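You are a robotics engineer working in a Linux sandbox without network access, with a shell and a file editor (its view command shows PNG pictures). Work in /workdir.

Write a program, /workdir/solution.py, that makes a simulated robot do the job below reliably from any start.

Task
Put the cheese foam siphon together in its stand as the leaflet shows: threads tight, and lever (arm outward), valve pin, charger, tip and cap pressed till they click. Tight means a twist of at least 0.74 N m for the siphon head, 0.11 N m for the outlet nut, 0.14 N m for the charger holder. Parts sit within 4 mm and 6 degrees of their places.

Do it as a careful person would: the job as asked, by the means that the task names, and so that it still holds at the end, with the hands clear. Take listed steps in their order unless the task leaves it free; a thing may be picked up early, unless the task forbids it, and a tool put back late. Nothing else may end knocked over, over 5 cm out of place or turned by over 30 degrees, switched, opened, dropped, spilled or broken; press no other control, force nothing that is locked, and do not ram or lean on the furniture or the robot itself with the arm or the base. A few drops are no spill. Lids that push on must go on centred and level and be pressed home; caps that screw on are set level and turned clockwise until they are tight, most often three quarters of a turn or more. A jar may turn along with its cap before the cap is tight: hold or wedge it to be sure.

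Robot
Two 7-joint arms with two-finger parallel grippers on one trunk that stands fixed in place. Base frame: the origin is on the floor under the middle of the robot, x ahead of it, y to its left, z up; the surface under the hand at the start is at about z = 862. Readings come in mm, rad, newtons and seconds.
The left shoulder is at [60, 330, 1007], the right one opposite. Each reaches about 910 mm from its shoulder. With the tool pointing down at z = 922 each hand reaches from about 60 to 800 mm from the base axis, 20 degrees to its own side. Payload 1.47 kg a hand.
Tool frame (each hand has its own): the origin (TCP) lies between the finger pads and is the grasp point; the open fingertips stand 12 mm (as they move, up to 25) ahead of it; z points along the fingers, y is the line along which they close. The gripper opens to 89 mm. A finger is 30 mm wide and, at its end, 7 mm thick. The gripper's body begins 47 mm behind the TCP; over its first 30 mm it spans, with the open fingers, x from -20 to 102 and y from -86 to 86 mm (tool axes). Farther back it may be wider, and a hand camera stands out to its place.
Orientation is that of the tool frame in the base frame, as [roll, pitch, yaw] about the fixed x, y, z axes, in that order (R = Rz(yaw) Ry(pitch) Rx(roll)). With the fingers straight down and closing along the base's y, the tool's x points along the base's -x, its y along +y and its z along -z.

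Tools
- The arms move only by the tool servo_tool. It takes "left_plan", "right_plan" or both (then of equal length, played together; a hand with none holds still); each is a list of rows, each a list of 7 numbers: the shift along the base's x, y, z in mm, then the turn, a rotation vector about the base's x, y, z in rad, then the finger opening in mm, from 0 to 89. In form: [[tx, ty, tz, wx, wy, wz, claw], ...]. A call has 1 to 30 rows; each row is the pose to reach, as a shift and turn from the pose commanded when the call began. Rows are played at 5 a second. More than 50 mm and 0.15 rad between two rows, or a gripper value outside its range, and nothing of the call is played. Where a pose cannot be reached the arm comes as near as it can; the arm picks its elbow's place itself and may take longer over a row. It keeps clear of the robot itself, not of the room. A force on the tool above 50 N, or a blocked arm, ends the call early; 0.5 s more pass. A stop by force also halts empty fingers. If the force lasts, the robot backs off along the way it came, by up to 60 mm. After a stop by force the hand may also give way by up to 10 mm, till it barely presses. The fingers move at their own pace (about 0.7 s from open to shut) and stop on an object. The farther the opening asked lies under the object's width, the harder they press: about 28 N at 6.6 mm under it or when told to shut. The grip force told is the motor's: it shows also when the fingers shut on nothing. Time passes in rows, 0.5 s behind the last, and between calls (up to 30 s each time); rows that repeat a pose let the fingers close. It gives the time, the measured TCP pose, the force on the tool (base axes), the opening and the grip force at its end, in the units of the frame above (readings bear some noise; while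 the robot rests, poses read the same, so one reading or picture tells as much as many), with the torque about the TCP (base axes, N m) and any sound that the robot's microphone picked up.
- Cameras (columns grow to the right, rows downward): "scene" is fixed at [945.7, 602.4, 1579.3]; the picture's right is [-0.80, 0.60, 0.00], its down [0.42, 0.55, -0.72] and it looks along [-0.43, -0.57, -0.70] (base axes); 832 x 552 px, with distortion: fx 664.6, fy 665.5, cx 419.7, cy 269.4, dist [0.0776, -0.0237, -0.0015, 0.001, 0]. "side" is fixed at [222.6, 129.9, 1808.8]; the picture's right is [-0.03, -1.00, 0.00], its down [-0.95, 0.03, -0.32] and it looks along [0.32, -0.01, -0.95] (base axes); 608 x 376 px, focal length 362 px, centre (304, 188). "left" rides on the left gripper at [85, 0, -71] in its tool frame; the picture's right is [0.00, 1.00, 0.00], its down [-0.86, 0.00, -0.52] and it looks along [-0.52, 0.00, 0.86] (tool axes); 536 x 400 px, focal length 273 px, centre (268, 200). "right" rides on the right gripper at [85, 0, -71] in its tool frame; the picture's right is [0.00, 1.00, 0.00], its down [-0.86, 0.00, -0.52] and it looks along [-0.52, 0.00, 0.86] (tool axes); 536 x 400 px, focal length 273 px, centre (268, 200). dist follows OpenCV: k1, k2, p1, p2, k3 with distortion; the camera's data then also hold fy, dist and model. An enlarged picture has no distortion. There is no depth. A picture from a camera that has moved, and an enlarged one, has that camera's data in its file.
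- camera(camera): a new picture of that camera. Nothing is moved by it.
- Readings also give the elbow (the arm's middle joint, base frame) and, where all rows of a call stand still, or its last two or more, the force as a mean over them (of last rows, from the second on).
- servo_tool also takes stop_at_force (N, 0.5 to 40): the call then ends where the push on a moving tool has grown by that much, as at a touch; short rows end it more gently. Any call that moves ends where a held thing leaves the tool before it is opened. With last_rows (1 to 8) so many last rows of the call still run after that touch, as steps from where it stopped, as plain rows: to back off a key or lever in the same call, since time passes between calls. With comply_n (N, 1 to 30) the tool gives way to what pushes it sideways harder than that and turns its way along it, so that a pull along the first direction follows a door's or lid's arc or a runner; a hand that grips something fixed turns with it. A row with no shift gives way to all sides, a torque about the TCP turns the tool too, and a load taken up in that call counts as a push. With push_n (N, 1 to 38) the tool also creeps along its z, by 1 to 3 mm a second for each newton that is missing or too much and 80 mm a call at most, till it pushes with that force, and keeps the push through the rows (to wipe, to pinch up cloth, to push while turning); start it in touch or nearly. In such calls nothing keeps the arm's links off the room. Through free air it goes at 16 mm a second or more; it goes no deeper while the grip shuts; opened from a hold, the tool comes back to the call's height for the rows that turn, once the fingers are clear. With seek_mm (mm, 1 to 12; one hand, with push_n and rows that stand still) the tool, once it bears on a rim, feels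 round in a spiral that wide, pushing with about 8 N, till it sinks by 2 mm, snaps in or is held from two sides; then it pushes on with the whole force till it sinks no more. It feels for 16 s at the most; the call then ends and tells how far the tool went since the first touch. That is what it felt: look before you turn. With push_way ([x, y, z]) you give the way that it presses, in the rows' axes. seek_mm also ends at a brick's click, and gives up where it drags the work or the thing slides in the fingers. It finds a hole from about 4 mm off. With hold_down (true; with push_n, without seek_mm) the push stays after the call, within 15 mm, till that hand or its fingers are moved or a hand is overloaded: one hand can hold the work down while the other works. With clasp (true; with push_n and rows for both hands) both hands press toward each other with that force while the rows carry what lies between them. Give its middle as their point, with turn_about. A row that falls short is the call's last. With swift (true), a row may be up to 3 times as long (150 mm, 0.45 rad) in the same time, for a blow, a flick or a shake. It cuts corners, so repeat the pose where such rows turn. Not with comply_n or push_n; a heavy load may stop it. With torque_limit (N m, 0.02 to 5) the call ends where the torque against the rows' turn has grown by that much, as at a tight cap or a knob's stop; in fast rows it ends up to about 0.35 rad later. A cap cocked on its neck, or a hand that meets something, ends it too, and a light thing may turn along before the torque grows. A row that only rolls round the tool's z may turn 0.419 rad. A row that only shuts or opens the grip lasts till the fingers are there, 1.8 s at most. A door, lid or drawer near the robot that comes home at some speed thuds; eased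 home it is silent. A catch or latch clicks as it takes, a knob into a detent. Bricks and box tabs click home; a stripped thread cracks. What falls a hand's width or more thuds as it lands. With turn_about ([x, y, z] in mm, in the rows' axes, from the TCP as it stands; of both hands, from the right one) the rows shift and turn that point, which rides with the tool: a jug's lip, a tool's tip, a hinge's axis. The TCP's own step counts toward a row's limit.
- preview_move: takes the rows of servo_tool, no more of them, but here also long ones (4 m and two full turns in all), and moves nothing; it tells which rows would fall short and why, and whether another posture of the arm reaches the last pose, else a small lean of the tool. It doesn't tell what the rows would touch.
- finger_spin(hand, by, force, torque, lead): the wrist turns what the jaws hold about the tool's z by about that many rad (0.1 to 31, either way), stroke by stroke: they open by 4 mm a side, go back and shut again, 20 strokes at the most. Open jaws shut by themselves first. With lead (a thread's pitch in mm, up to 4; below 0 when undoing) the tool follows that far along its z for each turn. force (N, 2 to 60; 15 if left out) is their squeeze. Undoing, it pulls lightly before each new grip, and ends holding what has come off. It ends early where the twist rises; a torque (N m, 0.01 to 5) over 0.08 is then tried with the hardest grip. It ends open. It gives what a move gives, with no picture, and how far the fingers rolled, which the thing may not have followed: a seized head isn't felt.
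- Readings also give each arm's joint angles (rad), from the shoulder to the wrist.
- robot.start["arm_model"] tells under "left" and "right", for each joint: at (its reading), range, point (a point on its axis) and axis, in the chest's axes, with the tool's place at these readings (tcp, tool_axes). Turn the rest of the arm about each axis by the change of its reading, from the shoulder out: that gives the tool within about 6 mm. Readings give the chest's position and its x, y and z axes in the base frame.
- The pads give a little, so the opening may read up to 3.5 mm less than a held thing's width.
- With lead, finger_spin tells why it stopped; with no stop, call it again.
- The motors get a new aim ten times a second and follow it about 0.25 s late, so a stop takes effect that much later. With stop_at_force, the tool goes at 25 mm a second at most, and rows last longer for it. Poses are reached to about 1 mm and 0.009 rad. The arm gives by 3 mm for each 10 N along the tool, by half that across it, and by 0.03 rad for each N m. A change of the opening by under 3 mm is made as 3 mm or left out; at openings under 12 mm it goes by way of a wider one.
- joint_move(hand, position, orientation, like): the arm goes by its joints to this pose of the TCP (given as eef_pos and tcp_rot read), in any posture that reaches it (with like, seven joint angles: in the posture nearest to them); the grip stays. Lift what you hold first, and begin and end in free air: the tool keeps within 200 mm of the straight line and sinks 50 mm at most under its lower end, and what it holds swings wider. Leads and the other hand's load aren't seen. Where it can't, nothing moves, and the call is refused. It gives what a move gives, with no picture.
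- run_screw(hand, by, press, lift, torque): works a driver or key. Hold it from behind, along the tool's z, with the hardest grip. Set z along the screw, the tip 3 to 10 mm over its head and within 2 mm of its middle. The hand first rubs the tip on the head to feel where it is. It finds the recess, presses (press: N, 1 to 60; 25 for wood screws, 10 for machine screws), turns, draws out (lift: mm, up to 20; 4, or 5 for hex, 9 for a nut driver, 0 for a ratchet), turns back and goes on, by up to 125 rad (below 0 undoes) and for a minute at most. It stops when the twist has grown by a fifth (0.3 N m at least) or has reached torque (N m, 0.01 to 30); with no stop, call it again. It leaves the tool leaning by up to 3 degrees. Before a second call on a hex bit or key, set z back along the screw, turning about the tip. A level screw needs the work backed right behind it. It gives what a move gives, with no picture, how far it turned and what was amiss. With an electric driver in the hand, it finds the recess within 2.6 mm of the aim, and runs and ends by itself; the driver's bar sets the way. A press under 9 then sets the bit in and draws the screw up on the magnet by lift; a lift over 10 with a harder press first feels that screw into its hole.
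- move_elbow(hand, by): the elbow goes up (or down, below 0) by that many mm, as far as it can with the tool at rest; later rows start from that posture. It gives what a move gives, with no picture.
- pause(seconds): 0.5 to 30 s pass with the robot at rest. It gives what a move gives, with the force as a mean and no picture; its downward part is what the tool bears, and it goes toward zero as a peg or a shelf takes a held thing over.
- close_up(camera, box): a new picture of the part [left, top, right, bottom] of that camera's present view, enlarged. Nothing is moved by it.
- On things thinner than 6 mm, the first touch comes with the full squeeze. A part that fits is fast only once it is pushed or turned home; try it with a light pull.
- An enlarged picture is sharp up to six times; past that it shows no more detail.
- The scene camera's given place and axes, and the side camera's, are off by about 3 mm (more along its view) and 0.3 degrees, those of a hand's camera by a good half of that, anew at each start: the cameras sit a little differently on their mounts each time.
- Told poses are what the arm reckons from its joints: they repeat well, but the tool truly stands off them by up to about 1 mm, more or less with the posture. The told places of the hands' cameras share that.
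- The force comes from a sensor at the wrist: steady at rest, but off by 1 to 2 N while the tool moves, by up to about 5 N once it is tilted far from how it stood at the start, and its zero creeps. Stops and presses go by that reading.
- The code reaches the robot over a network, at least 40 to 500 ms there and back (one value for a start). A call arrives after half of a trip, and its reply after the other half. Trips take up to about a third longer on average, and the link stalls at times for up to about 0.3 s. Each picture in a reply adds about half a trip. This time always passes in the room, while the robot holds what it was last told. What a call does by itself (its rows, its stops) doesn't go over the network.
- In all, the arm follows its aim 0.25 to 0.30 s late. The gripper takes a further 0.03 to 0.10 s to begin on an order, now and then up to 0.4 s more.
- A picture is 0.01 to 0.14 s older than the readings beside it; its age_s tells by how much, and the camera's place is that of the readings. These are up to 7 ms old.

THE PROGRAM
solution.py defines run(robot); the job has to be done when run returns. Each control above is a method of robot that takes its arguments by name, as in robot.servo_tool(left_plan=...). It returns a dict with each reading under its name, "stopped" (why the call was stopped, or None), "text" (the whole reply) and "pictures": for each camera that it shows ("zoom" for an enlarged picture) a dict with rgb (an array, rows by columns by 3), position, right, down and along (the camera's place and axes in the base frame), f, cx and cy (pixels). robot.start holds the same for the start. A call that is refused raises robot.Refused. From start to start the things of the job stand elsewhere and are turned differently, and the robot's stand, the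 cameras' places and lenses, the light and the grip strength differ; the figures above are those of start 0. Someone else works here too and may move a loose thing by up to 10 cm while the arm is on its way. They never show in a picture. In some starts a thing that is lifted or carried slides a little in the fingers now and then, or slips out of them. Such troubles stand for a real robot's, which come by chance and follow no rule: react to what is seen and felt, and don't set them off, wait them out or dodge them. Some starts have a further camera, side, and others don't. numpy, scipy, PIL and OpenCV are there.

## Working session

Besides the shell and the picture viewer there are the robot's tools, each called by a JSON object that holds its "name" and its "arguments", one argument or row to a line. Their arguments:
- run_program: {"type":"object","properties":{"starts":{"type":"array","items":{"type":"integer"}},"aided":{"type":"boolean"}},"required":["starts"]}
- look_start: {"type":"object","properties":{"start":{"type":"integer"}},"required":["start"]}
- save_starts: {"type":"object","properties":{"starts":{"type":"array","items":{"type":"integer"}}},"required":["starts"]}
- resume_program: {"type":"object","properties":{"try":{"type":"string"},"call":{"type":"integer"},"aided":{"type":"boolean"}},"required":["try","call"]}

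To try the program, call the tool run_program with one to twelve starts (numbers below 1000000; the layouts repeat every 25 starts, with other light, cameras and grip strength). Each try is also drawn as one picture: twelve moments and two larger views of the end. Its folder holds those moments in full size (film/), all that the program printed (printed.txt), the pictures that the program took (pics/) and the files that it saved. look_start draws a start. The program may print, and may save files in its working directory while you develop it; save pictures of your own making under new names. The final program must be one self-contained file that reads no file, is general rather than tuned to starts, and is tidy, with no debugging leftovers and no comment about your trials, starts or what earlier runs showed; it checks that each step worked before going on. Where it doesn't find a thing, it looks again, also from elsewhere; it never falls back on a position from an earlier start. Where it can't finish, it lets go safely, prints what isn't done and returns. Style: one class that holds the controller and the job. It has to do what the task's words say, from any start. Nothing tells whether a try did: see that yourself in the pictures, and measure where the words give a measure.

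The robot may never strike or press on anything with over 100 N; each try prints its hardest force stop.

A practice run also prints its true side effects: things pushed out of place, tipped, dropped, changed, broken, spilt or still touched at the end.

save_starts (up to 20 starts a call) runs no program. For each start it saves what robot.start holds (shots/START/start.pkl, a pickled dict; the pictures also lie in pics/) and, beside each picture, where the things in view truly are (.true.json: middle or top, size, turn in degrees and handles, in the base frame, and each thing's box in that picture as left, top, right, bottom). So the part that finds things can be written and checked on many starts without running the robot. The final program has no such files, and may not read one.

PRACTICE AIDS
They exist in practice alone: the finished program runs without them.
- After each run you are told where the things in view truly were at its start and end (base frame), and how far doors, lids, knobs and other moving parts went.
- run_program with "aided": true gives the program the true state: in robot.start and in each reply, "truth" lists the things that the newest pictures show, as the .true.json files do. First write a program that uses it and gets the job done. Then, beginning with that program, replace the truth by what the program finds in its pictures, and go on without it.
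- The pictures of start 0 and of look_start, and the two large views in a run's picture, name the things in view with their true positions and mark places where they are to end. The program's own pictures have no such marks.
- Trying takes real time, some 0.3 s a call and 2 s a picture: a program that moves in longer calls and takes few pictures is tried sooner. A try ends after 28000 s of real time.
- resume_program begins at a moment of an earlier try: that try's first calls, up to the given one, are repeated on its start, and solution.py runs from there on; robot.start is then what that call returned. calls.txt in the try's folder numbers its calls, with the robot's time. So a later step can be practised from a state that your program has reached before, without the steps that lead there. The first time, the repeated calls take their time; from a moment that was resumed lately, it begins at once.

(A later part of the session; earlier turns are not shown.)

{"name": "run_program", "arguments": {
  "starts": [27,30,31,33,38,39,40,42,43,44,34,35],
  "aided": true
}}

```text
start 27: the program ran to its end; ended at 1034 s after 644 calls; force stops 0; side effects: none; picture: runs/019_start27/film.png
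truly, at the start (base frame, mm): siphon stand middle [563.0, -36.0, 881.0], turned -139.0 degrees; siphon bottle middle [813.0, 0.0, 934.0], turned 5.0 degrees; neck sieve middle [658.0, 164.0, 871.0], turned 106.0 degrees; head gasket middle [474.0, 44.0, 867.0], turned -44.0 degrees; siphon head middle [691.0, 42.0, 884.0], turned -104.0 degrees; siphon lever middle [405.0, -116.0, 868.0], turned 109.0 degrees; brass valve pin middle [531.0, 73.0, 866.0], turned 1.0 degrees; outlet nut middle [737.0, -51.0, 873.0], turned 78.0 degrees; gas charger middle [546.0, -257.0, 871.0], turned -74.0 degrees; charger holder middle [676.0, -107.0, 875.0], turned -160.0 degrees; foam tip middle [438.0, -4.0, 871.0], turned 102.0 degrees; tip cap middle [355.0, -43.0, 871.0], turned -77.0 degrees; small drying block middle [489.0, -241.0, 878.0], turned -129.0 degrees
truly, at the end (base frame, mm): siphon stand middle [518.0, -84.0, 881.0], turned -159.0 degrees; siphon bottle middle [517.0, -84.0, 942.0], turned 29.0 degrees; neck sieve middle [516.0, -85.0, 1010.0], turned 68.0 degrees; head gasket middle [517.0, -83.0, 1018.0], turned -83.0 degrees; siphon head middle [517.0, -84.0, 1025.0], turned 51.0 degrees; siphon lever middle [541.0, -108.0, 1031.0], turned 50.0 degrees; brass valve pin middle [506.0, -97.0, 1050.0], turned -179.0 degrees; outlet nut middle [506.0, -97.0, 1057.0], turned 49.0 degrees; gas charger middle [526.0, -73.0, 1067.0], turned -23.0 degrees; charger holder middle [526.0, -73.0, 1074.0], turned -112.0 degrees; foam tip middle [506.0, -97.0, 1088.0], turned -129.0 degrees; tip cap middle [506.0, -97.0, 1104.0], turned -71.0 degrees; small drying block middle [489.0, -241.0, 878.0], turned -129.0 degrees
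506.0, -97.0, 1104.0] yaw -71.0 tilt 0 [1095.0, 1113.0]
real 2374 s, in calls 1950 s, pictures 121

start 30: the program ran to its end; ended at 363 s after 258 calls; force stops 0; side effects: none; picture: runs/019_start30/film.png
truly, at the start (base frame, mm): siphon stand middle [513.0, 6.0, 881.0], turned -142.0 degrees; siphon bottle middle [616.0, -84.0, 934.0], turned 100.0 degrees; neck sieve middle [394.0, 79.0, 871.0], turned -178.0 degrees; head gasket middle [734.0, 32.0, 867.0], turned 93.0 degrees; siphon head middle [792.0, 165.0, 884.0], turned -62.0 degrees; siphon lever middle [508.0, -236.0, 868.0], turned -56.0 degrees; brass valve pin middle [647.0, 32.0, 866.0], turned -172.0 degrees; outlet nut middle [685.0, 249.0, 873.0], turned 4.0 degrees; gas charger middle [318.0, -43.0, 871.0], turned 21.0 degrees; charger holder middle [394.0, -117.0, 875.0], turned -171.0 degrees; foam tip middle [558.0, 158.0, 871.0], turned 21.0 degrees; tip cap middle [614.0, 170.0, 871.0], turned -71.0 degrees; small drying block middle [453.0, -228.0, 878.0], turned -130.0 degrees
truly, at the end (base frame, mm): siphon stand middle [476.0, -29.0, 881.0], turned -102.0 degrees; siphon bottle middle [476.0, -30.0, 942.0], turned 95.0 degrees; neck sieve middle [477.0, -30.0, 1010.0], turned 163.0 degrees; head gasket middle [477.0, -29.0, 1018.0], turned 60.0 degrees; siphon head middle [792.0, 165.0, 884.0], turned -62.0 degrees; siphon lever middle [508.0, -236.0, 868.0], turned -56.0 degrees; brass valve pin middle [647.0, 32.0, 866.0], turned -172.0 degrees; outlet nut middle [685.0, 249.0, 873.0], turned 4.0 degrees; gas charger middle [318.0, -43.0, 871.0], turned 21.0 degrees; charger holder middle [394.0, -117.0, 875.0], turned -171.0 degrees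; foam tip middle [558.0, 158.0, 871.0], turned 21.0 degrees; tip cap middle [614.0, 170.0, 871.0], turned -71.0 degrees; small drying block middle [453.0, -228.0, 878.0], turned -130.0 degrees
 cap [614.0, 170.0, 871.0] yaw -71.0 tilt 0 [862.0, 880.0]
real 863 s, in calls 455 s, pictures 91

start 31: the program ran to its end; ended at 1210 s after 646 calls; force stops 1, the hardest at 50 N; side effects: none; picture: runs/019_start31/film.png
truly, at the start (base frame, mm): siphon stand middle [445.0, 1.0, 881.0], turned -31.0 degrees; siphon bottle middle [732.0, -44.0, 934.0], turned -9.0 degrees; neck sieve middle [669.0, -139.0, 871.0], turned -133.0 degrees; head gasket middle [525.0, -85.0, 867.0], turned 46.0 degrees; siphon head middle [667.0, 37.0, 884.0], turned -17.0 degrees; siphon lever middle [624.0, -107.0, 868.0], turned -151.0 degrees; brass valve pin middle [557.0, -52.0, 866.0], turned 143.0 degrees; outlet nut middle [625.0, -223.0, 873.0], turned -78.0 degrees; gas charger middle [642.0, -342.0, 859.0], turned -42.0 degrees; charger holder middle [430.0, -204.0, 875.0], turned 112.0 degrees; foam tip middle [350.0, -203.0, 871.0], turned 137.0 degrees; tip cap middle [605.0, -25.0, 871.0], turned -54.0 degrees; small drying block middle [476.0, -264.0, 878.0], turned -135.0 degrees
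truly, at the end (base frame, mm): siphon stand middle [445.0, 1.0, 881.0], turned -31.0 degrees; siphon bottle middle [446.0, 2.0, 942.0], turned 3.0 degrees; neck sieve middle [447.0, 3.0, 1010.0], turned -151.0 degrees; head gasket middle [447.0, 2.0, 1018.0], turned 27.0 degrees; siphon head middle [446.0, 2.0, 1025.0], turned 145.0 degrees; siphon lever middle [468.0, 28.0, 1031.0], turned 144.0 degrees; brass valve pin middle [460.0, -8.0, 1050.0], turned -66.0 degrees; outlet nut middle [460.0, -8.0, 1057.0], turned 163.0 degrees; gas charger middle [434.0, 11.0, 1068.0], turned -145.0 degrees; charger holder middle [434.0, 11.0, 1074.0], turned -31.0 degrees; foam tip middle [460.0, -8.0, 1088.0], turned -47.0 degrees; tip cap middle [460.0, -8.0, 1104.0], turned -101.0 degrees; small drying block middle [476.0, -264.0, 878.0], turned -135.0 degrees
460.0, -8.0, 1104.0] yaw -101.0 tilt 0 [1095.0, 1113.0]
real 2923 s, in calls 2239 s, pictures 142

start 33: the program did not end by itself; ended at 38 s after 27 calls; force stops 0; side effects: none; picture: runs/019_start33/film.png
truly, at the start (base frame, mm): siphon stand middle [697.0, -13.0, 881.0], turned 58.0 degrees; siphon bottle middle [534.0, 283.0, 934.0], turned 171.0 degrees; neck sieve middle [489.0, -201.0, 871.0], turned 80.0 degrees; head gasket middle [583.0, 196.0, 867.0], turned -114.0 degrees; siphon head middle [669.0, 219.0, 884.0], turned -179.0 degrees; siphon lever middle [655.0, 108.0, 868.0], turned -51.0 degrees; brass valve pin middle [570.0, -208.0, 866.0], turned -33.0 degrees; outlet nut middle [504.0, -266.0, 873.0], turned 84.0 degrees; gas charger middle [685.0, 116.0, 871.0], turned 71.0 degrees; charger holder middle [641.0, -171.0, 875.0], turned -98.0 degrees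; foam tip middle [551.0, -75.0, 871.0], turned -157.0 degrees; tip cap middle [533.0, 15.0, 871.0], turned 135.0 degrees; small drying block middle [723.0, -200.0, 878.0], turned -90.0 degrees
truly, at the end (base frame, mm): siphon stand middle [697.0, -13.0, 881.0], turned 58.0 degrees; siphon bottle middle [534.0, 283.0, 934.0], turned 171.0 degrees; neck sieve middle [489.0, -201.0, 871.0], turned 80.0 degrees; head gasket middle [583.0, 196.0, 867.0], turned -114.0 degrees; siphon head middle [669.0, 219.0, 884.0], turned -179.0 degrees; siphon lever middle [655.0, 108.0, 868.0], turned -51.0 degrees; brass valve pin middle [570.0, -208.0, 866.0], turned -33.0 degrees; outlet nut middle [504.0, -266.0, 873.0], turned 84.0 degrees; gas charger middle [685.0, 116.0, 871.0], turned 71.0 degrees; charger holder middle [641.0, -171.0, 875.0], turned -98.0 degrees; foam tip middle [551.0, -75.0, 871.0], turned -157.0 degrees; tip cap middle [533.0, 15.0, 871.0], turned 135.0 degrees; small drying block middle [723.0, -200.0, 878.0], turned -90.0 degrees
#1 t6 park<find_leaflet r jm [ 323. -474. 1157.] q [-0.5 -0.5 -0.   2.   0.   1.7 -0. ] 
#2 t11 find_leaflet<prepare l jm [ 674.  -17. 1215.] q [ 0.6  0.2 -0.   1.5 -0.9  0.7  1.1] 
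   seen leaflet v5 worth 1.56 score 0.86 shown 1.00 [969.7  23.5 983.4] err [-20.9  -2.4   6.6] tilt 31/0
#8 t16 overlook<survey l jm [ 595.  124. 1138.] q [ 0.6  0.1 -0.   1.6 -0.5  1.2  1.2] 
#13 t20 overlook<survey r jm [ 605. -200. 1140.] q [ 0.2 -0.1  0.   1.8  0.2  1.  -0.4] 
   seen stand v8 worth 1.14 score 0.62 shown 1.00 [695.3 -12.8 880.6] err [-1.7  0.2 -0.4] tilt 0/0
   seen block v9 worth 0.88 score 0.48 shown 1.00 [ 722.6 -199.4  877.1] err [-0.4  0.6 -1.1] tilt 1/0
   seen bottle v10 worth 0.88 score 0.48 shown 1.00 [532.7 281.  933.2] err [-1.3 -2.  -0.9] tilt 0/0
   seen head v11 worth 1.12 score 0.62 shown 1.00 [666.9 217.7 882.7] err [-2.1 -1.3 -1.2] tilt 0/0
   seen sieve v12 worth 1.14 score 0.82 shown 1.00 [ 488.  -200.9  870.7] err [-1.   0.1 -0.3] tilt 0/0
   seen gasket v13 worth 1.13 score 0.81 shown 1.00 [581.7 194.6 865.7] err [-1.3 -1.4 -1.3] tilt 1/0
   seen holder v14 worth 1.28 score 0.70 shown 1.00 [ 640.2 -170.3  874.9] err [-0.8  0.7 -0.1] tilt 90/90
   seen charger v15 worth 1.17 score 0.84 shown 1.00 [683.5 114.8 873.5] err [-1.8 -2.2  2.5] tilt 90/90
   seen cap v16 worth 1.06 score 0.76 shown 1.00 [530.   10.8 862.6] err [-3.  -4.2 -8.4] tilt 0/0
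   seen pin v17 worth 1.19 score 0.66 shown 1.00 [ 567.7 -207.9  860.7] err [-2.3  0.1 -5.3] tilt 88/90

start 38: the program ran to its end; ended at 988 s after 613 calls; force stops 0; side effects: none; picture: runs/019_start38/film.png
truly, at the start (base frame, mm): siphon stand middle [460.0, 19.0, 881.0], turned 90.0 degrees; siphon bottle middle [578.0, 112.0, 934.0], turned 158.0 degrees; neck sieve middle [446.0, 337.0, 871.0], turned -119.0 degrees; head gasket middle [446.0, 230.0, 867.0], turned 14.0 degrees; siphon head middle [595.0, 271.0, 884.0], turned 124.0 degrees; siphon lever middle [357.0, -101.0, 868.0], turned -173.0 degrees; brass valve pin middle [451.0, -212.0, 866.0], turned 129.0 degrees; outlet nut middle [492.0, -170.0, 873.0], turned 95.0 degrees; gas charger middle [320.0, -60.0, 871.0], turned 37.0 degrees; charger holder middle [587.0, -286.0, 875.0], turned 149.0 degrees; foam tip middle [348.0, 93.0, 871.0], turned 83.0 degrees; tip cap middle [656.0, -92.0, 871.0], turned -63.0 degrees; small drying block middle [573.0, -150.0, 878.0], turned -90.0 degrees
truly, at the end (base frame, mm): siphon stand middle [460.0, 19.0, 881.0], turned 90.0 degrees; siphon bottle middle [461.0, 19.0, 942.0], turned 163.0 degrees; neck sieve middle [461.0, 18.0, 1010.0], turned -163.0 degrees; head gasket middle [462.0, 19.0, 1018.0], turned -24.0 degrees; siphon head middle [461.0, 19.0, 1025.0], turned -103.0 degrees; siphon lever middle [429.0, 29.0, 1031.0], turned -105.0 degrees; brass valve pin middle [465.0, 35.0, 1050.0], turned -65.0 degrees; outlet nut middle [465.0, 35.0, 1057.0], turned -159.0 degrees; gas charger middle [458.0, 4.0, 1067.0], turned -114.0 degrees; charger holder middle [458.0, 4.0, 1074.0], turned -87.0 degrees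; foam tip middle [465.0, 35.0, 1088.0], turned 86.0 degrees; tip cap middle [465.0, 35.0, 1104.0], turned -59.0 degrees
[465.0, 35.0, 1104.0] yaw -59.0 tilt 0 [1095.0, 1113.0]
real 2290 s, in calls 1852 s, pictures 125

start 39: the program ran to its end; ended at 1457 s after 654 calls; force stops 0; side effects: none; picture: runs/019_start39/film.png
truly, at the start (base frame, mm): siphon stand middle [575.0, 4.0, 881.0], turned 158.0 degrees; siphon bottle middle [708.0, 97.0, 934.0], turned 14.0 degrees; neck sieve middle [475.0, 110.0, 871.0], turned 63.0 degrees; head gasket middle [685.0, 216.0, 867.0], turned 151.0 degrees; siphon head middle [789.0, 159.0, 884.0], turned 62.0 degrees; siphon lever middle [455.0, -190.0, 870.0], turned 143.0 degrees; brass valve pin middle [540.0, 201.0, 866.0], turned 4.0 degrees; outlet nut middle [378.0, -38.0, 873.0], turned -112.0 degrees; gas charger middle [466.0, -103.0, 871.0], turned 166.0 degrees; charger holder middle [483.0, -300.0, 875.0], turned 36.0 degrees; foam tip middle [385.0, 60.0, 871.0], turned 162.0 degrees; tip cap middle [610.0, -114.0, 871.0], turned -54.0 degrees; small drying block middle [484.0, -208.0, 878.0], turned -134.0 degrees
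truly, at the end (base frame, mm): siphon stand middle [483.0, -21.0, 881.0], turned 148.0 degrees; siphon bottle middle [482.0, -22.0, 942.0], turned 33.0 degrees; neck sieve middle [482.0, -21.0, 1010.0], turned 36.0 degrees; head gasket middle [482.0, -21.0, 1018.0], turned 109.0 degrees; siphon head middle [482.0, -22.0, 1025.0], turned -166.0 degrees; siphon lever middle [477.0, 11.0, 1031.0], turned -166.0 degrees; brass valve pin middle [498.0, -18.0, 1050.0], turned 59.0 degrees; outlet nut middle [498.0, -18.0, 1057.0], turned -161.0 degrees; gas charger middle [467.0, -26.0, 1067.0], turned -177.0 degrees; charger holder middle [467.0, -26.0, 1074.0], turned -112.0 degrees; foam tip middle [498.0, -18.0, 1088.0], turned 43.0 degrees; tip cap middle [498.0, -18.0, 1104.0], turned -87.0 degrees; small drying block middle [484.0, -209.0, 878.0], turned -134.0 degrees
498.0, -18.0, 1104.0] yaw -87.0 tilt 0 [1095.0, 1113.0]
real 3264 s, in calls 2584 s, pictures 133

start 40: the program ran to its end; ended at 270 s after 137 calls; force stops 0; side effects: none; picture: runs/019_start40/film.png
truly, at the start (base frame, mm): siphon stand middle [694.0, 209.0, 881.0], turned 2.0 degrees; siphon bottle middle [813.0, 92.0, 934.0], turned -77.0 degrees; neck sieve middle [539.0, -39.0, 871.0], turned 59.0 degrees; head gasket middle [551.0, 84.0, 867.0], turned -136.0 degrees; siphon head middle [632.0, 17.0, 884.0], turned -77.0 degrees; siphon lever middle [282.0, -63.0, 874.0], turned -70.0 degrees; brass valve pin middle [376.0, -21.0, 866.0], turned 86.0 degrees; outlet nut middle [509.0, 33.0, 873.0], turned 155.0 degrees; gas charger middle [332.0, -71.0, 871.0], turned -99.0 degrees; charger holder middle [466.0, -72.0, 875.0], turned -46.0 degrees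; foam tip middle [387.0, -121.0, 871.0], turned 127.0 degrees; tip cap middle [755.0, -7.0, 871.0], turned -167.0 degrees; small drying block middle [476.0, -193.0, 878.0], turned -135.0 degrees
truly, at the end (base frame, mm): siphon stand middle [656.0, 159.0, 872.0], turned 0.0 degrees; siphon bottle middle [813.0, 92.0, 934.0], turned -77.0 degrees; neck sieve middle [539.0, -39.0, 871.0], turned 59.0 degrees; head gasket middle [551.0, 84.0, 867.0], turned -136.0 degrees; siphon head middle [632.0, 17.0, 884.0], turned -77.0 degrees; siphon lever middle [282.0, -63.0, 874.0], turned -70.0 degrees; brass valve pin middle [376.0, -21.0, 866.0], turned 86.0 degrees; outlet nut middle [509.0, 33.0, 873.0], turned 155.0 degrees; gas charger middle [332.0, -71.0, 871.0], turned -99.0 degrees; charger holder middle [466.0, -72.0, 875.0], turned -46.0 degrees; foam tip middle [387.0, -121.0, 871.0], turned 127.0 degrees; tip cap middle [755.0, -7.0, 871.0], turned -167.0 degrees; small drying block middle [476.0, -193.0, 878.0], turned -135.0 degrees
e)[0])
                 ~~~~~~~~~~^^^^^^
KeyError: 'stand'
real 963 s, in calls 314 s, pictures 67

start 42: the program ran to its end; ended at 1189 s after 748 calls; force stops 0; side effects: none; picture: runs/019_start42/film.png
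truly, at the start (base frame, mm): siphon stand middle [671.0, 95.0, 881.0], turned -130.0 degrees; siphon bottle middle [833.0, 157.0, 934.0], turned 92.0 degrees; neck sieve middle [460.0, 56.0, 871.0], turned 106.0 degrees; head gasket middle [655.0, 296.0, 867.0], turned 99.0 degrees; siphon head middle [770.0, 263.0, 884.0], turned -43.0 degrees; siphon lever middle [816.0, 58.0, 868.0], turned -50.0 degrees; brass valve pin middle [314.0, -59.0, 866.0], turned -18.0 degrees; outlet nut middle [595.0, 220.0, 873.0], turned -60.0 degrees; gas charger middle [501.0, -223.0, 876.0], turned -21.0 degrees; charger holder middle [427.0, -80.0, 875.0], turned -34.0 degrees; foam tip middle [569.0, 58.0, 871.0], turned 55.0 degrees; tip cap middle [634.0, -8.0, 871.0], turned -83.0 degrees; small drying block middle [554.0, -161.0, 878.0], turned -127.0 degrees
truly, at the end (base frame, mm): siphon stand middle [445.0, -74.0, 881.0], turned -170.0 degrees; siphon bottle middle [446.0, -74.0, 942.0], turned 26.0 degrees; neck sieve middle [445.0, -74.0, 1010.0], turned 84.0 degrees; head gasket middle [445.0, -75.0, 1018.0], turned 42.0 degrees; siphon head middle [446.0, -74.0, 1025.0], turned 80.0 degrees; siphon lever middle [478.0, -85.0, 1031.0], turned 70.0 degrees; brass valve pin middle [443.0, -91.0, 1050.0], turned -97.0 degrees; outlet nut middle [443.0, -91.0, 1057.0], turned -3.0 degrees; gas charger middle [448.0, -59.0, 1067.0], turned -4.0 degrees; charger holder middle [448.0, -59.0, 1074.0], turned 110.0 degrees; foam tip middle [443.0, -91.0, 1088.0], turned -85.0 degrees; tip cap middle [443.0, -91.0, 1104.0], turned -110.0 degrees
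43.0, -91.0, 1104.0] yaw -110.0 tilt 0 [1095.0, 1113.0]
real 2583 s, in calls 2240 s, pictures 142

start 43: the program did not end by itself; ended at 34 s after 29 calls; force stops 0; side effects: none; picture: runs/019_start43/film.png
truly, at the start (base frame, mm): siphon stand middle [537.0, -18.0, 881.0], turned -94.0 degrees; siphon bottle middle [430.0, 227.0, 934.0], turned -11.0 degrees; neck sieve middle [553.0, 118.0, 871.0], turned -81.0 degrees; head gasket middle [474.0, 117.0, 867.0], turned -37.0 degrees; siphon head middle [616.0, 224.0, 884.0], turned -59.0 degrees; siphon lever middle [748.0, 6.0, 856.0], turned -37.0 degrees; brass valve pin middle [520.0, -112.0, 866.0], turned 47.0 degrees; outlet nut middle [448.0, -250.0, 873.0], turned -148.0 degrees; gas charger middle [451.0, -116.0, 871.0], turned -175.0 degrees; charger holder middle [663.0, 12.0, 875.0], turned -20.0 degrees; foam tip middle [686.0, -292.0, 871.0], turned 155.0 degrees; tip cap middle [435.0, -39.0, 871.0], turned 145.0 degrees; small drying block middle [623.0, -200.0, 878.0], turned -90.0 degrees
truly, at the end (base frame, mm): siphon stand middle [537.0, -18.0, 881.0], turned -94.0 degrees; siphon bottle middle [430.0, 227.0, 934.0], turned -11.0 degrees; neck sieve middle [553.0, 118.0, 871.0], turned -81.0 degrees; head gasket middle [474.0, 117.0, 867.0], turned -37.0 degrees; siphon head middle [616.0, 224.0, 884.0], turned -59.0 degrees; siphon lever middle [748.0, 6.0, 856.0], turned -37.0 degrees; brass valve pin middle [520.0, -112.0, 866.0], turned 47.0 degrees; outlet nut middle [448.0, -250.0, 873.0], turned -148.0 degrees; gas charger middle [451.0, -116.0, 871.0], turned -175.0 degrees; charger holder middle [663.0, 12.0, 875.0], turned -20.0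 degrees; foam tip middle [686.0, -292.0, 871.0], turned 155.0 degrees; tip cap middle [435.0, -39.0, 871.0], turned 145.0 degrees; small drying block middle [623.0, -200.0, 878.0], turned -90.0 degrees; leaflet middle [849.0, -82.0, 983.0], turned -91.0 degrees
#1 t6 park<find_leaflet r jm [ 367. -498. 1157.] q [-0.5 -0.4 -0.   1.9 -0.   1.7  0. ] 
#2 t8 find_leaflet<prepare l jm [ 569.  -11. 1214.] q [ 0.7  0.2 -0.   1.3 -0.4  1.2 -2.4] 
   seen leaflet v5 worth 1.28 score 0.70 shown 0.97 [823.8 -83.8 985.9] err [-23.9  -1.9   9. ] tilt 30/0
#8 t11 overlook<survey l jm [ 547.  188. 1140.] q [ 0.1  0.3 -0.1  1.2  0.5  1.8 -2. ] 
#13 t14 overlook<survey r jm [ 501. -199. 1140.] q [ 0.2 -0.4  0.   2.1  0.2  1.  -0.4] 
   seen stand v8 worth 1.27 score 0.70 shown 1.00 [534.3 -20.5 881.6] err [-2.7 -2.5  0.6] tilt 0/0
   seen block v9 worth 0.89 score 0.49 shown 1.00 [ 623.1 -202.2  875.3] err [ 0.  -2.2 -3. ] tilt 1/0
   seen bottle v10 worth 1.29 score 0.71 shown 1.00 [428.7 224.7 936.5] err [-1.3 -2.3  2.4] tilt 0/0
   seen head v11 worth 0.98 score 0.54 shown 1.00 [614.6 222.2 885.9] err [-1.4 -1.8  1.9] tilt 0/0
   seen sieve v12 worth 1.15 score 0.82 shown 1.00 [552.5 114.6 869.8] err [-0.5 -3.4 -1.2] tilt 0/0
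   seen gasket v13 worth 1.16 score 0.84 shown 1.00 [474.  114.8 865.4] err [-0.  -2.2 -1.6] tilt 0/0
   seen holder v14 worth 1.12 score 0.62 shown 1.00 [661.2  10.3 877. ] err [-1.8 -1.7  2. ] tilt 89/90
   seen charger v15 worth 1.14 score 0.82 shown 1.00 [ 450.4 -118.2  871.1] err [ 0.5 -2.1  0.1] tilt 89/90
   seen cap v16 worth 1.07 score 0.77 shown 1.00 [431.6 -43.5 866.4] err [-3.4 -4.5 -4.6] tilt 0/0
   seen pin v17 worth 1.21 score 0.67 shown 1.00 [ 517.3 -110.4  871.7] err [-2.7  1.6  5.7] tilt 88/90
   seen nut v18 worth 1.09 score 0.60 shown 1.00 [ 448.  -252.3  871.6] err [-0.  -2.3 -1.4] tilt 90/90
   seen tip v19 worth 1.01 score 0.72 shown 1.00 [ 685.4 -294.2  869.4] err [-0.6 -2.2 -1.6] tilt 90/90

start 44: the program ran to its end; ended at 481 s after 296 calls; force stops 0; side effects: none; picture: runs/019_start44/film.png
truly, at the start (base frame, mm): siphon stand middle [513.0, -29.0, 881.0], turned -137.0 degrees; siphon bottle middle [615.0, -105.0, 934.0], turned -2.0 degrees; neck sieve middle [602.0, 93.0, 871.0], turned 43.0 degrees; head gasket middle [523.0, 146.0, 867.0], turned -81.0 degrees; siphon head middle [671.0, 46.0, 884.0], turned 9.0 degrees; siphon lever middle [370.0, -230.0, 870.0], turned 45.0 degrees; brass valve pin middle [350.0, -143.0, 866.0], turned 93.0 degrees; outlet nut middle [414.0, 87.0, 873.0], turned -37.0 degrees; gas charger middle [559.0, -188.0, 871.0], turned 17.0 degrees; charger holder middle [285.0, -142.0, 875.0], turned -44.0 degrees; foam tip middle [433.0, -83.0, 871.0], turned -25.0 degrees; tip cap middle [374.0, -12.0, 871.0], turned 37.0 degrees; small drying block middle [427.0, -202.0, 878.0], turned -132.0 degrees
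truly, at the end (base frame, mm): siphon stand middle [481.0, 28.0, 881.0], turned -140.0 degrees; siphon bottle middle [482.0, 27.0, 942.0], turned 8.0 degrees; neck sieve middle [483.0, 27.0, 1010.0], turned 31.0 degrees; head gasket middle [483.0, 27.0, 1018.0], turned -109.0 degrees; siphon head middle [482.0, 27.0, 1025.0], turned 170.0 degrees; siphon lever middle [370.0, -230.0, 870.0], turned 45.0 degrees; brass valve pin middle [350.0, -143.0, 866.0], turned 93.0 degrees; outlet nut middle [414.0, 87.0, 873.0], turned -37.0 degrees; gas charger middle [559.0, -188.0, 871.0], turned 17.0 degrees; charger holder middle [285.0, -142.0, 875.0], turned -44.0 degrees; foam tip middle [433.0, -83.0, 871.0], turned -25.0 degrees; tip cap middle [374.0, -12.0, 871.0], turned 37.0 degrees; small drying block middle [427.0, -202.0, 878.0], turned -132.0 degrees
 cap [374.0, -12.0, 871.0] yaw 37.0 tilt 0 [862.0, 880.0]
real 1201 s, in calls 757 s, pictures 76

start 34: the program ran to its end; ended at 1009 s after 638 calls; force stops 0; side effects: none; picture: runs/019_start34/film.png
truly, at the start (base frame, mm): siphon stand middle [603.0, -80.0, 881.0], turned 37.0 degrees; siphon bottle middle [671.0, -176.0, 934.0], turned 137.0 degrees; neck sieve middle [538.0, 12.0, 871.0], turned -112.0 degrees; head gasket middle [797.0, 8.0, 867.0], turned -166.0 degrees; siphon head middle [721.0, 164.0, 884.0], turned -44.0 degrees; siphon lever middle [449.0, -268.0, 868.0], turned -54.0 degrees; brass valve pin middle [368.0, -106.0, 866.0], turned 159.0 degrees; outlet nut middle [477.0, -51.0, 873.0], turned 45.0 degrees; gas charger middle [508.0, -159.0, 871.0], turned 177.0 degrees; charger holder middle [613.0, 83.0, 875.0], turned -79.0 degrees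; foam tip middle [782.0, -108.0, 871.0], turned 80.0 degrees; tip cap middle [369.0, -198.0, 871.0], turned -32.0 degrees; small drying block middle [547.0, -264.0, 878.0], turned -135.0 degrees
truly, at the end (base frame, mm): siphon stand middle [475.0, -143.0, 881.0], turned 37.0 degrees; siphon bottle middle [476.0, -143.0, 942.0], turned 151.0 degrees; neck sieve middle [476.0, -143.0, 1010.0], turned -127.0 degrees; head gasket middle [475.0, -143.0, 1018.0], turned 154.0 degrees; siphon head middle [476.0, -143.0, 1025.0], turned 85.0 degrees; siphon lever middle [507.0, -155.0, 1031.0], turned 56.0 degrees; brass valve pin middle [474.0, -160.0, 1050.0], turned -109.0 degrees; outlet nut middle [474.0, -160.0, 1057.0], turned -174.0 degrees; gas charger middle [477.0, -128.0, 1067.0], turned -66.0 degrees; charger holder middle [477.0, -128.0, 1074.0], turned 76.0 degrees; foam tip middle [474.0, -160.0, 1088.0], turned -38.0 degrees; tip cap middle [474.0, -160.0, 1104.0], turned 54.0 degrees; small drying block middle [547.0, -264.0, 878.0], turned -135.0 degrees
474.0, -160.0, 1104.0] yaw 54.0 tilt 0 [1095.0, 1113.0]
real 2326 s, in calls 1832 s, pictures 117

start 35: the program did not end by itself; ended at 84 s after 49 calls; force stops 0; side effects: none; picture: runs/019_start35/film.png
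truly, at the start (base frame, mm): siphon stand middle [517.0, 92.0, 881.0], turned -167.0 degrees; siphon bottle middle [485.0, 235.0, 934.0], turned -145.0 degrees; neck sieve middle [493.0, 366.0, 871.0], turned 92.0 degrees; head gasket middle [406.0, -26.0, 867.0], turned 19.0 degrees; siphon head middle [587.0, 298.0, 884.0], turned 101.0 degrees; siphon lever middle [627.0, 72.0, 868.0], turned 152.0 degrees; brass valve pin middle [496.0, -17.0, 866.0], turned -142.0 degrees; outlet nut middle [401.0, 141.0, 873.0], turned 65.0 degrees; gas charger middle [652.0, 220.0, 871.0], turned 141.0 degrees; charger holder middle [489.0, -83.0, 875.0], turned 3.0 degrees; foam tip middle [414.0, -172.0, 871.0], turned -139.0 degrees; tip cap middle [382.0, 250.0, 871.0], turned 14.0 degrees; small drying block middle [623.0, -100.0, 878.0], turned -90.0 degrees
truly, at the end (base frame, mm): siphon stand middle [517.0, 92.0, 881.0], turned -167.0 degrees; siphon bottle middle [485.0, 235.0, 934.0], turned -145.0 degrees; neck sieve middle [493.0, 366.0, 871.0], turned 92.0 degrees; head gasket middle [406.0, -26.0, 867.0], turned 19.0 degrees; siphon head middle [587.0, 298.0, 884.0], turned 101.0 degrees; siphon lever middle [627.0, 72.0, 868.0], turned 152.0 degrees; brass valve pin middle [496.0, -17.0, 866.0], turned -142.0 degrees; outlet nut middle [401.0, 141.0, 873.0], turned 65.0 degrees; gas charger middle [652.0, 220.0, 871.0], turned 141.0 degrees; charger holder middle [489.0, -83.0, 875.0], turned 3.0 degrees; foam tip middle [414.0, -172.0, 871.0], turned -139.0 degrees; tip cap middle [382.0, 250.0, 871.0], turned 14.0 degrees; small drying block middle [623.0, -100.0, 878.0], turned -90.0 degrees; leaflet middle [866.0, 65.0, 983.0], turned -94.0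 degrees
ilt 90/90
   seen charger v15 worth 1.07 score 0.77 shown 1.00 [650.2 217.7 865.8] err [-1.  -3.  -5.2] tilt 88/90
   seen cap v16 worth 1.06 score 0.76 shown 1.00 [376.1 247.2 863.2] err [-5.9 -2.8 -7.8] tilt 0/0
   seen pin v17 worth 1.06 score 0.58 shown 1.00 [495.3 -17.4 859.7] err [-0.7 -0.4 -6.3] tilt 92/90
   seen nut v18 worth 1.21 score 0.66 shown 1.00 [397.7 138.4 871.3] err [-3.3 -2.6 -1.7] tilt 90/90
   seen tip v19 worth 1.00 score 0.72 shown 1.00 [ 415. -174.  872.] err [ 1. -2.  1.] tilt 90/90
   seen lever v20 worth 0.84 score 0.67 shown 1.00 [626.5  71.3 866.4] err [-1.1 -1.8 -1.6] tilt 92/93
  > hunt  True  
#31 t39 park<prepare r jm [ 367. -498. 1157.] q [-0.5 -0.8 -0.   2.3 -0.   1.1  0. ] 
#32 t41 calibrate<prepare l jm [ 538.  113. 1001.] q [ 0.3  0.3 -0.   1.6  0.3  1.4 -1.8] 
   seen stand v21 worth 1.21 score 0.67 shown 1.00 [513.8  90.8 879.4] err [-3.2 -1.2 -1.6] tilt 0/0
#34 t45 calibrate<prepare l jm [ 543.  106. 1002.] q [ 0.4  0.3 -0.   1.5  0.2  1.5  0.8] 
   seen stand v22 worth 1.02 score 0.56 shown 0.98 [516.9  90.4 878. ] err [-0.1 -1.6 -3. ] tilt 0/0
#36 t49 calibrate<prepare l jm [ 527.   59. 1001.] q [ 1.1  0.5 -0.7  1.4  0.1  1.6  2.6] 
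   seen stand v23 worth 1.00 score 0.55 shown 1.00 [516.4  93.6 879.5] err [-0.6  1.6 -1.5] tilt 0/0
#38 t52 calibrate<prepare l jm [416.  85. 955.] q [ 0.8 -0.3  0.   2.7 -1.4  0.7  1.3] 
   seen stand v24 worth 1.02 score 0.56 shown 1.00 [517.3  89.8 879. ] err [ 0.3 -2.2 -2. ] tilt 0/0
  > calibrate left True  [-1.   -1.54 -2.15]
#40 t55 park<prepare l jm [ 465.  358. 1160.] q [ 0.2 -0.6  0.   2.2 -0.6  1.1  0.5] 
#41 t56 park<prepare l jm [ 367.  498. 1157.] q [-0.5 -0.8 -0.   2.3  0.   1.1 -0. ] 
#42 t60 calibrate<prepare r jm [491.  56. 999.] q [0.6 0.1 0.2 2.  0.1 0.7 0.2] 
   seen stand v25 worth 1.07 score 0.59 shown 1.00 [516.3  91.1 879.6] err [-0.7 -0.9 -1.4] tilt 0/0
#44 t64 calibrate<prepare r jm [540.  53. 998.] q [ 0.6  0.5 -0.   1.3  0.4  1.4  2.5] 
   seen stand v26 worth 0.88 score 0.49 shown 1.00 [514.9  93.  880.4] err [-2.1  1.  -0.6] tilt 0/0
#46 t70 calibrate<prepare r jm [ 515.   95. 1006.] q [ 0.7  0.5  0.   1.2 -0.   1.4 -1.3] 
   seen stand v27 worth 0.75 score 0.41 shown 1.00 [517.7  91.6 878.6] err [ 0.7 -0.4 -2.4] tilt 0/0
#48 t83 calibrate<prepare r jm [573.  -3. 940.] q [ 0.2  0.7  0.   1.3  1.   1.6 -2.1] 
   seen stand v28 worth 1.06 score 0.58 shown 1.00 [517.7  91.5 881. ] err [ 0.7 -0.5 -0. ] tilt 0/0
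  > calibrate right True  [ 0.48 -1.08 -0.98]
```

```bash
cd /workdir; (dmesg 2>/dev/null | grep -i -E "killed process|oom-kill" | tail -4 | cut -c1-200); ls runs/019_start33 | grep -v pkl; for r in 30 40 44; do echo "--- $r"; dev/brief 019_start$r "calibrate right" | cut -c1-200| tail -22; done
```

```text
calls.txt
film
film.png
pics
printed.txt
solution.py
--- 30
~~~~~ stand call 75 real 476
===== bottle call 92 real 526 #124 REFUSED joint_move left [ 408.05 16.48 1012.28] it found no way there; nothing moved
===== sieve call 126 real 604 ===== gasket call 159 real 673  > lower gasket False FAILED
 > lower gasket False FAILED
 > set_in gasket False FAILED
 > examine gasket None FAILED
 > examine gasket None FAILED
 > hunt False FAILED
 > fetch gasket None FAILED
 > install gasket False FAILED
Not fitted: gasket, head, lever, pin, nut, charger, holder, tip, cap
real 863 s, in calls 455 s, pictures 91
--- 40
 > plan_pick lever (6.38, 'right', 4899, 16)
 > plan_pick lever (6.38, 'right', 4899, 16)
~~~~~ stand call 62 real 800
 > put_down stand False FAILED
 > hunt False FAILED
 > relay stand False FAILED
Traceback (most recent call last):
KeyError: 'stand'
real 963 s, in calls 314 s, pictures 67
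--- 44
 > plan_pick lever (5.11, 'right', 630, 16)
~~~~~ stand call 48 real 457
===== bottle call 65 real 500 ===== sieve call 98 real 563 ===== gasket call 133 real 640  measure gasket [47, 48, 49] score 0.58 part moved [ 0.07 0.82 -2.76] [ 0.01 -0. 0. ] siphon moved [ 0.2 -0.69
===== head call 164 real 705 ===== lever call 247 real 1097  > plan_pick lever (inf, None, None, None)
~~~~~ lever call 247 real 1097
 > plan_pick lever (4.97, 'right', 4788, 16)
 > pick lever False FAILED
 > plan_pick lever (4.42, 'right', 4752, 16)
 seen lever v73 worth 0.67 score 0.49 shown 0.61 [ 373.1 -230.4 876.4] err [ 4.1 -1. 6.9] tilt 112/86
 > pick lever False FAILED
 > plan_pick lever (4.38, 'right', 5113, 16)
 > pick lever False FAILED
 > plan_pick lever (4.58, 'right', 4788, 16)
 seen lever v76 worth 0.60 score 0.49 shown 0.58 [ 373.9 -230.9 872.9] err [ 5. -1.5 2.9] tilt 88/86
 > pick lever False FAILED
 > relay lever False FAILED
 > fetch lever None FAILED
 > install lever False FAILED
Not fitted: lever, pin, nut, charger, holder, tip, cap
real 1201 s, in calls 757 s, pictures 76
```

View /workdir/runs/019_start40/film.png

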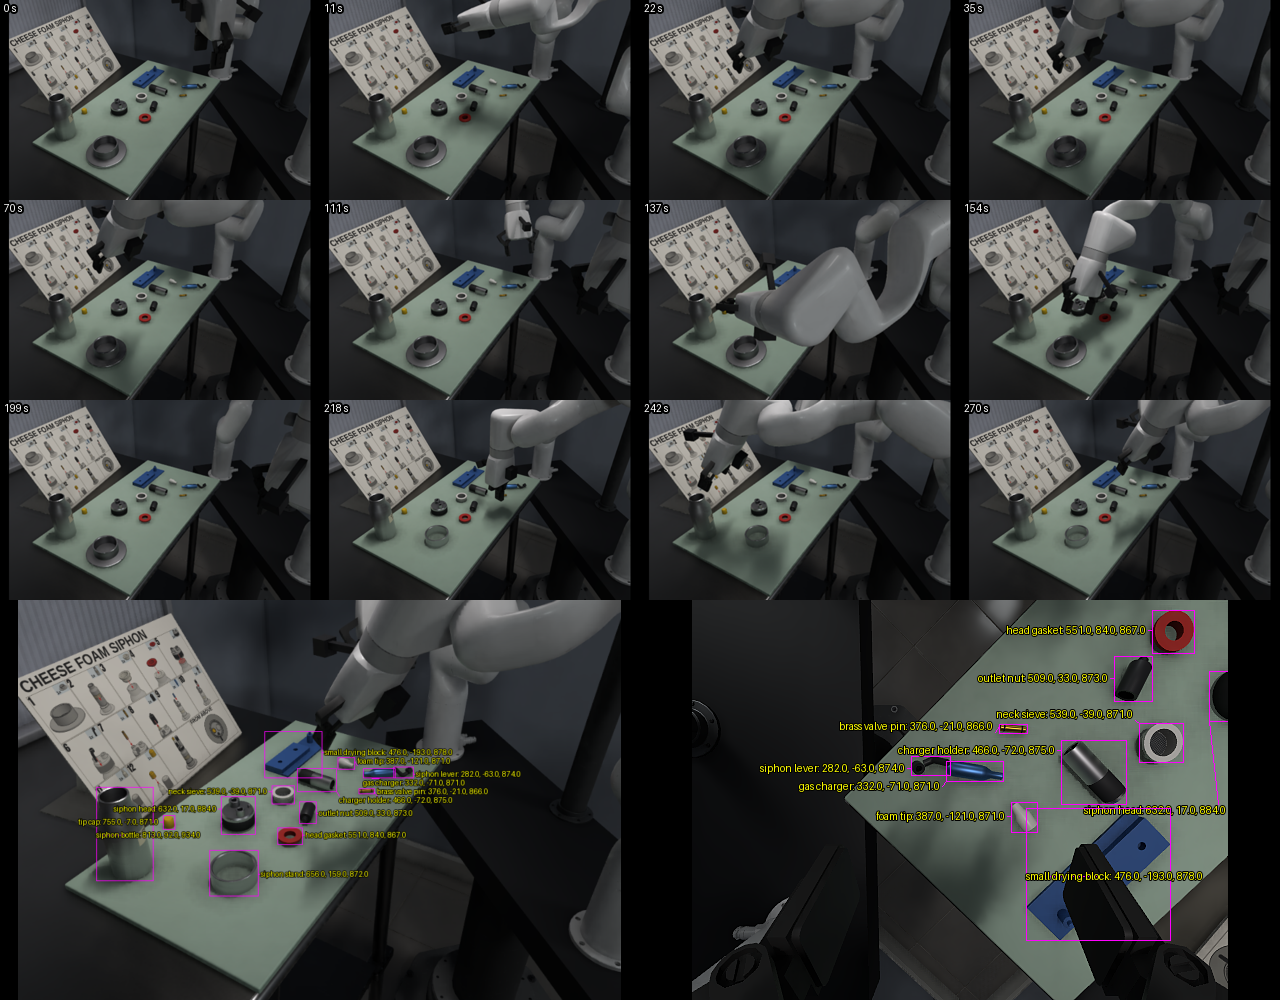

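```bash
cd /workdir; for r in 27 31 38 39 42 34; do echo "--- $r"; W=130 dev/brief 019_start$r "calibrate right" | grep -v "heard: snap\|^ seen\|^real\|^The" | sed 's/===== \([a-z]*\) call \([0-9]*\) real [0-9]*/=\1 \2/g' | cut -c1-210| head -24; done; for r in 34 42; do grep -n "truth lever\|truth head" runs/019_start$r/printed.txt | tr -s ' ' | cut -c1-80; done
```

```text
--- 27
~~~~~ stand call 51 real 409
=pin 293  > pick pin False FAILED
=nut 333  MOVED nut [737.0, -51.0, 873.0] [789.0, -46.0, 873.0] tilt 90 call 338
 > pick nut False FAILED
 > plan_pick nut (inf, None, None, None)
~~~~~ nut call 344 real 1309
 > plan_pick nut (4.81, 'right', 5114, 16)
=holder 487 =tip 563 #588 t948 set_in<install r 0,0,-9.8 r0.00 c0 stop=25 -> 494.9,-111.3,1088.8 F -2.2,-1.6,6 M 0.05,0.03,-0.07 w18.8 g28 (8s) heard: 
--- 31
=nut 347  MOVED nut [625.0, -223.0, 873.0] [647.0, -138.0, 873.0] tilt 90 call 352
 > pick nut False FAILED
=charger 437  measure charger [112, 113, 114] score 0.58 part moved [-2.7 0.74 0.48] [ 0. -0. 0.] siphon moved [ 1.02 0.2 -0.48] [-0.] offset [
#460 t876 set_in<install r 0,0,-11.4 r0.00 c0 stop=25 -> 450.5,-1.2,1088.3 F 0.3,-0.6,8.5 M 0.14,0.17,-0.07 w18.1 g28 (8s) heard: 
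=holder 470 =tip 552  > lower tip False FAILED
#588 t1109 set_in<install r 0,0,-9.4 r0.00 c0 stop=25 -> 473.7,-22.2,1083.2 F -1.4,-1.1,7.7 M 0.14,0.19,-0.16 w18.9 g28 (9s) heard
--- 38
=bottle 63 =sieve 94 =gasket 126 =head 159  measure head [69, 70] score 0.26 part moved [1.23 1.56 0.57] [ 0. -0. -0.] siphon moved [ 0.54 2.38 -0.34] [-0.] offset [-0.57 0.
=holder 446 =tip 529 #555 t899 set_in<install l 0,0,-9.1 r0.00 c0 stop=25 -> 469.4,53.7,1087.8 F -1.2,0.3,6.1 M -0.09,0.04,0.05 w18.8 g28 (9s) heard: s
--- 39
 > plan_pick lever (5.06, 'right', 736, 16)
~~~~~ stand call 60 real 785
=bottle 76 =sieve 110 =gasket 143 =head 174 =lever 255  > plan_pick lever (4.60, 'right', 4570, 16)
=nut 344  measure nut [88, 89, 90] score 0.55 part moved [ 1.06 -2.77 0.89] [ 0. -0.01 -0. ] siphon moved [-0.2 -0.25 0.17] [0.] offset [ -
=holder 469  > pick holder False FAILED
 measure holder [110, 111, 112] score 0.56 part moved [ 3.09 -4.47 -0.78] [-0. -0.01 -0.01] siphon moved [-1.4 0.39 -0.44] [-0.01]
=tip 565  > lower tip False FAILED
#599 t1346 set_in<install l 0,0,-9.4 r0.00 c0 stop=25 -> 509,-7.2,1090 F 0.6,0.6,5.5 M -0.22,0.06,-0.04 w18.9 g28 (10s) heard: sna
--- 42
 > plan_pick lever (inf, None, None, None)
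 > plan_pick lever (7.61, 'right', 3888, 16)
~~~~~ lever call 53 real 305
 > plan_pick lever (7.61, 'right', 3888, 16)
 > plan_pick charger (4.98, 'right', 5849, 16)
~~~~~ holder call 71 real 390
~~~~~ stand call 88 real 521
=bottle 105 =sieve 139 =gasket 172 =head 203  measure head [61, 62, 63] score 0.40 part moved [-0.12 0.23 -5.32] [-0.01 -0.02 -0. ] siphon moved [ 0.35 -1.32 0.09] [0.] offset
=pin 334 #360 t597 set_in<install r 0,0,-11.2 r0.00 c0 stop=25 -> 438.8,-114.3,1068.8 F -1.9,-0.3,7.9 M 0.24,0.04,0.02 w7.6 g28 (9s) heard:
=nut 370 =charger 442  > plan_pick charger (inf, None, None, None)
~~~~~ charger call 442 real 1691
 MOVED charger [464.0, 110.0, 871.0] [453.0, 110.0, 871.0] tilt 90 call 459
 > pick charger False FAILED
=holder 510  > pick holder False FAILED
 > pick holder False FAILED
=tip 639  > lower tip False FAILED
 > lower tip False FAILED
#689 t1098 set_in<install r 0,0,-9.6 r0.00 c0 stop=25 -> 442.2,-110.7,1087.8 F -2.5,0.1,6.8 M 0.14,0.03,-0.07 w18.9 g28 (9s) heard
--- 34
 > plan_pick gasket (5.23, 'left', 2050, 16)
 > plan_pick head (5.51, 'left', 2307, 16)
 > plan_pick lever (4.07, 'right', 4896, 16)
~~~~~ charger call 50 real 367
 > plan_pick tip (8.10, 'right', 305, 16)
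 > plan_pick tip (4.90, 'right', 520, 16)
~~~~~ tip call 66 real 515
 > plan_pick tip (4.90, 'right', 520, 16)
~~~~~ stand call 84 real 565
=bottle 101 =sieve 138  measure sieve [44, 45, 46] score 0.44 part moved [ 0.78 2.9 -0.48] [ 0.01 -0. 0. ] siphon moved [ 1.58 0.36 -0.86] [-0.] offset [
=gasket 170  seen gasket v49 worth 1.22 score 0.88 shown 1.00 [798.8 12.6 867.4] err [1.8 4.6 0.4] tilt 0/0
=head 202  seen head v57 worth 0.96 score 0.53 shown 1.00 [722.2 168.2 883.8] err [ 1.2 4.2 -0.1] tilt 0/0
=pin 333  measure pin [75, 76, 77] score 0.52 part moved [ 0.49 2.32 -2.6 ] [-0.01 -0. 0. ] siphon moved [-0.42 -0.11 -0.5 ] [0.] offset [ 
=nut 367 =charger 445  measure charger [90, 91, 92] score 0.46 part moved [ 0.99 2.97 -1.94] [ 0. -0.01 0.01] siphon moved [-0.13 0.17 -0.61] [-0.] offs
#470 t747 set_in<install r 0,0,-7.9 r0.00 c0 stop=25 -> 476.6,-144.6,1089.1 F 0,0.9,5.6 M 0.03,0.05,0.19 w17.6 g28 (7s) heard: sna
=holder 481 =tip 550  measure tip [105, 106, 107] score 0.44 part moved [ 0.51 2.56 -1.72] [-0.01 -0. 0. ] siphon moved [ 0.27 1.11 -0.6 ] [-0.] offset
=cap 589  measure cap [112, 113, 114] score 0.62 part moved [ 0.86 2.97 -0.39] [-0.01 -0. 0. ] siphon moved [-0.41 -1.1 -0.65] [-0.] offset
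266: truth head [476.0, -143.0, 1032.0] yaw -90.0 tilt 0 [1010.0, 1055.0]
330: truth head [476.0, -142.0, 1025.0] yaw 84.0 tilt 0 [1003.0, 1047.0]
359: truth lever [508.0, -148.0, 1032.0] yaw 84.0 tilt 1 [1016.0, 1048.0]
373: truth lever [507.0, -155.0, 1031.0] yaw 56.0 tilt 0 [1016.0, 1046.0]
379: truth lever [507.0, -155.0, 1031.0] yaw 56.0 tilt 0 [1016.0, 1046.0]
730: truth head [476.0, -143.0, 1025.0] yaw 85.0 tilt 0 [1003.0, 1047.0]
731: truth lever [507.0, -155.0, 1031.0] yaw 56.0 tilt 0 [1016.0, 1046.0]
68: truth lever [500.0, 139.0, 868.0] yaw 19.0 tilt 93 [857.0, 878.0]
263: truth head [444.0, -73.0, 1032.0] yaw -86.0 tilt 0 [1010.0, 1055.0]
327: truth head [445.0, -74.0, 1025.0] yaw 81.0 tilt 0 [1003.0, 1047.0]
357: truth lever [478.0, -82.0, 1032.0] yaw 81.0 tilt 1 [1017.0, 1047.0]
371: truth lever [477.0, -85.0, 1031.0] yaw 70.0 tilt 0 [1016.0, 1046.0]
377: truth lever [477.0, -85.0, 1031.0] yaw 70.0 tilt 0 [1016.0, 1046.0]
838: truth head [446.0, -74.0, 1025.0] yaw 80.0 tilt 0 [1003.0, 1047.0]
839: truth lever [478.0, -85.0, 1031.0] yaw 70.0 tilt 0 [1016.0, 1046.0]
```

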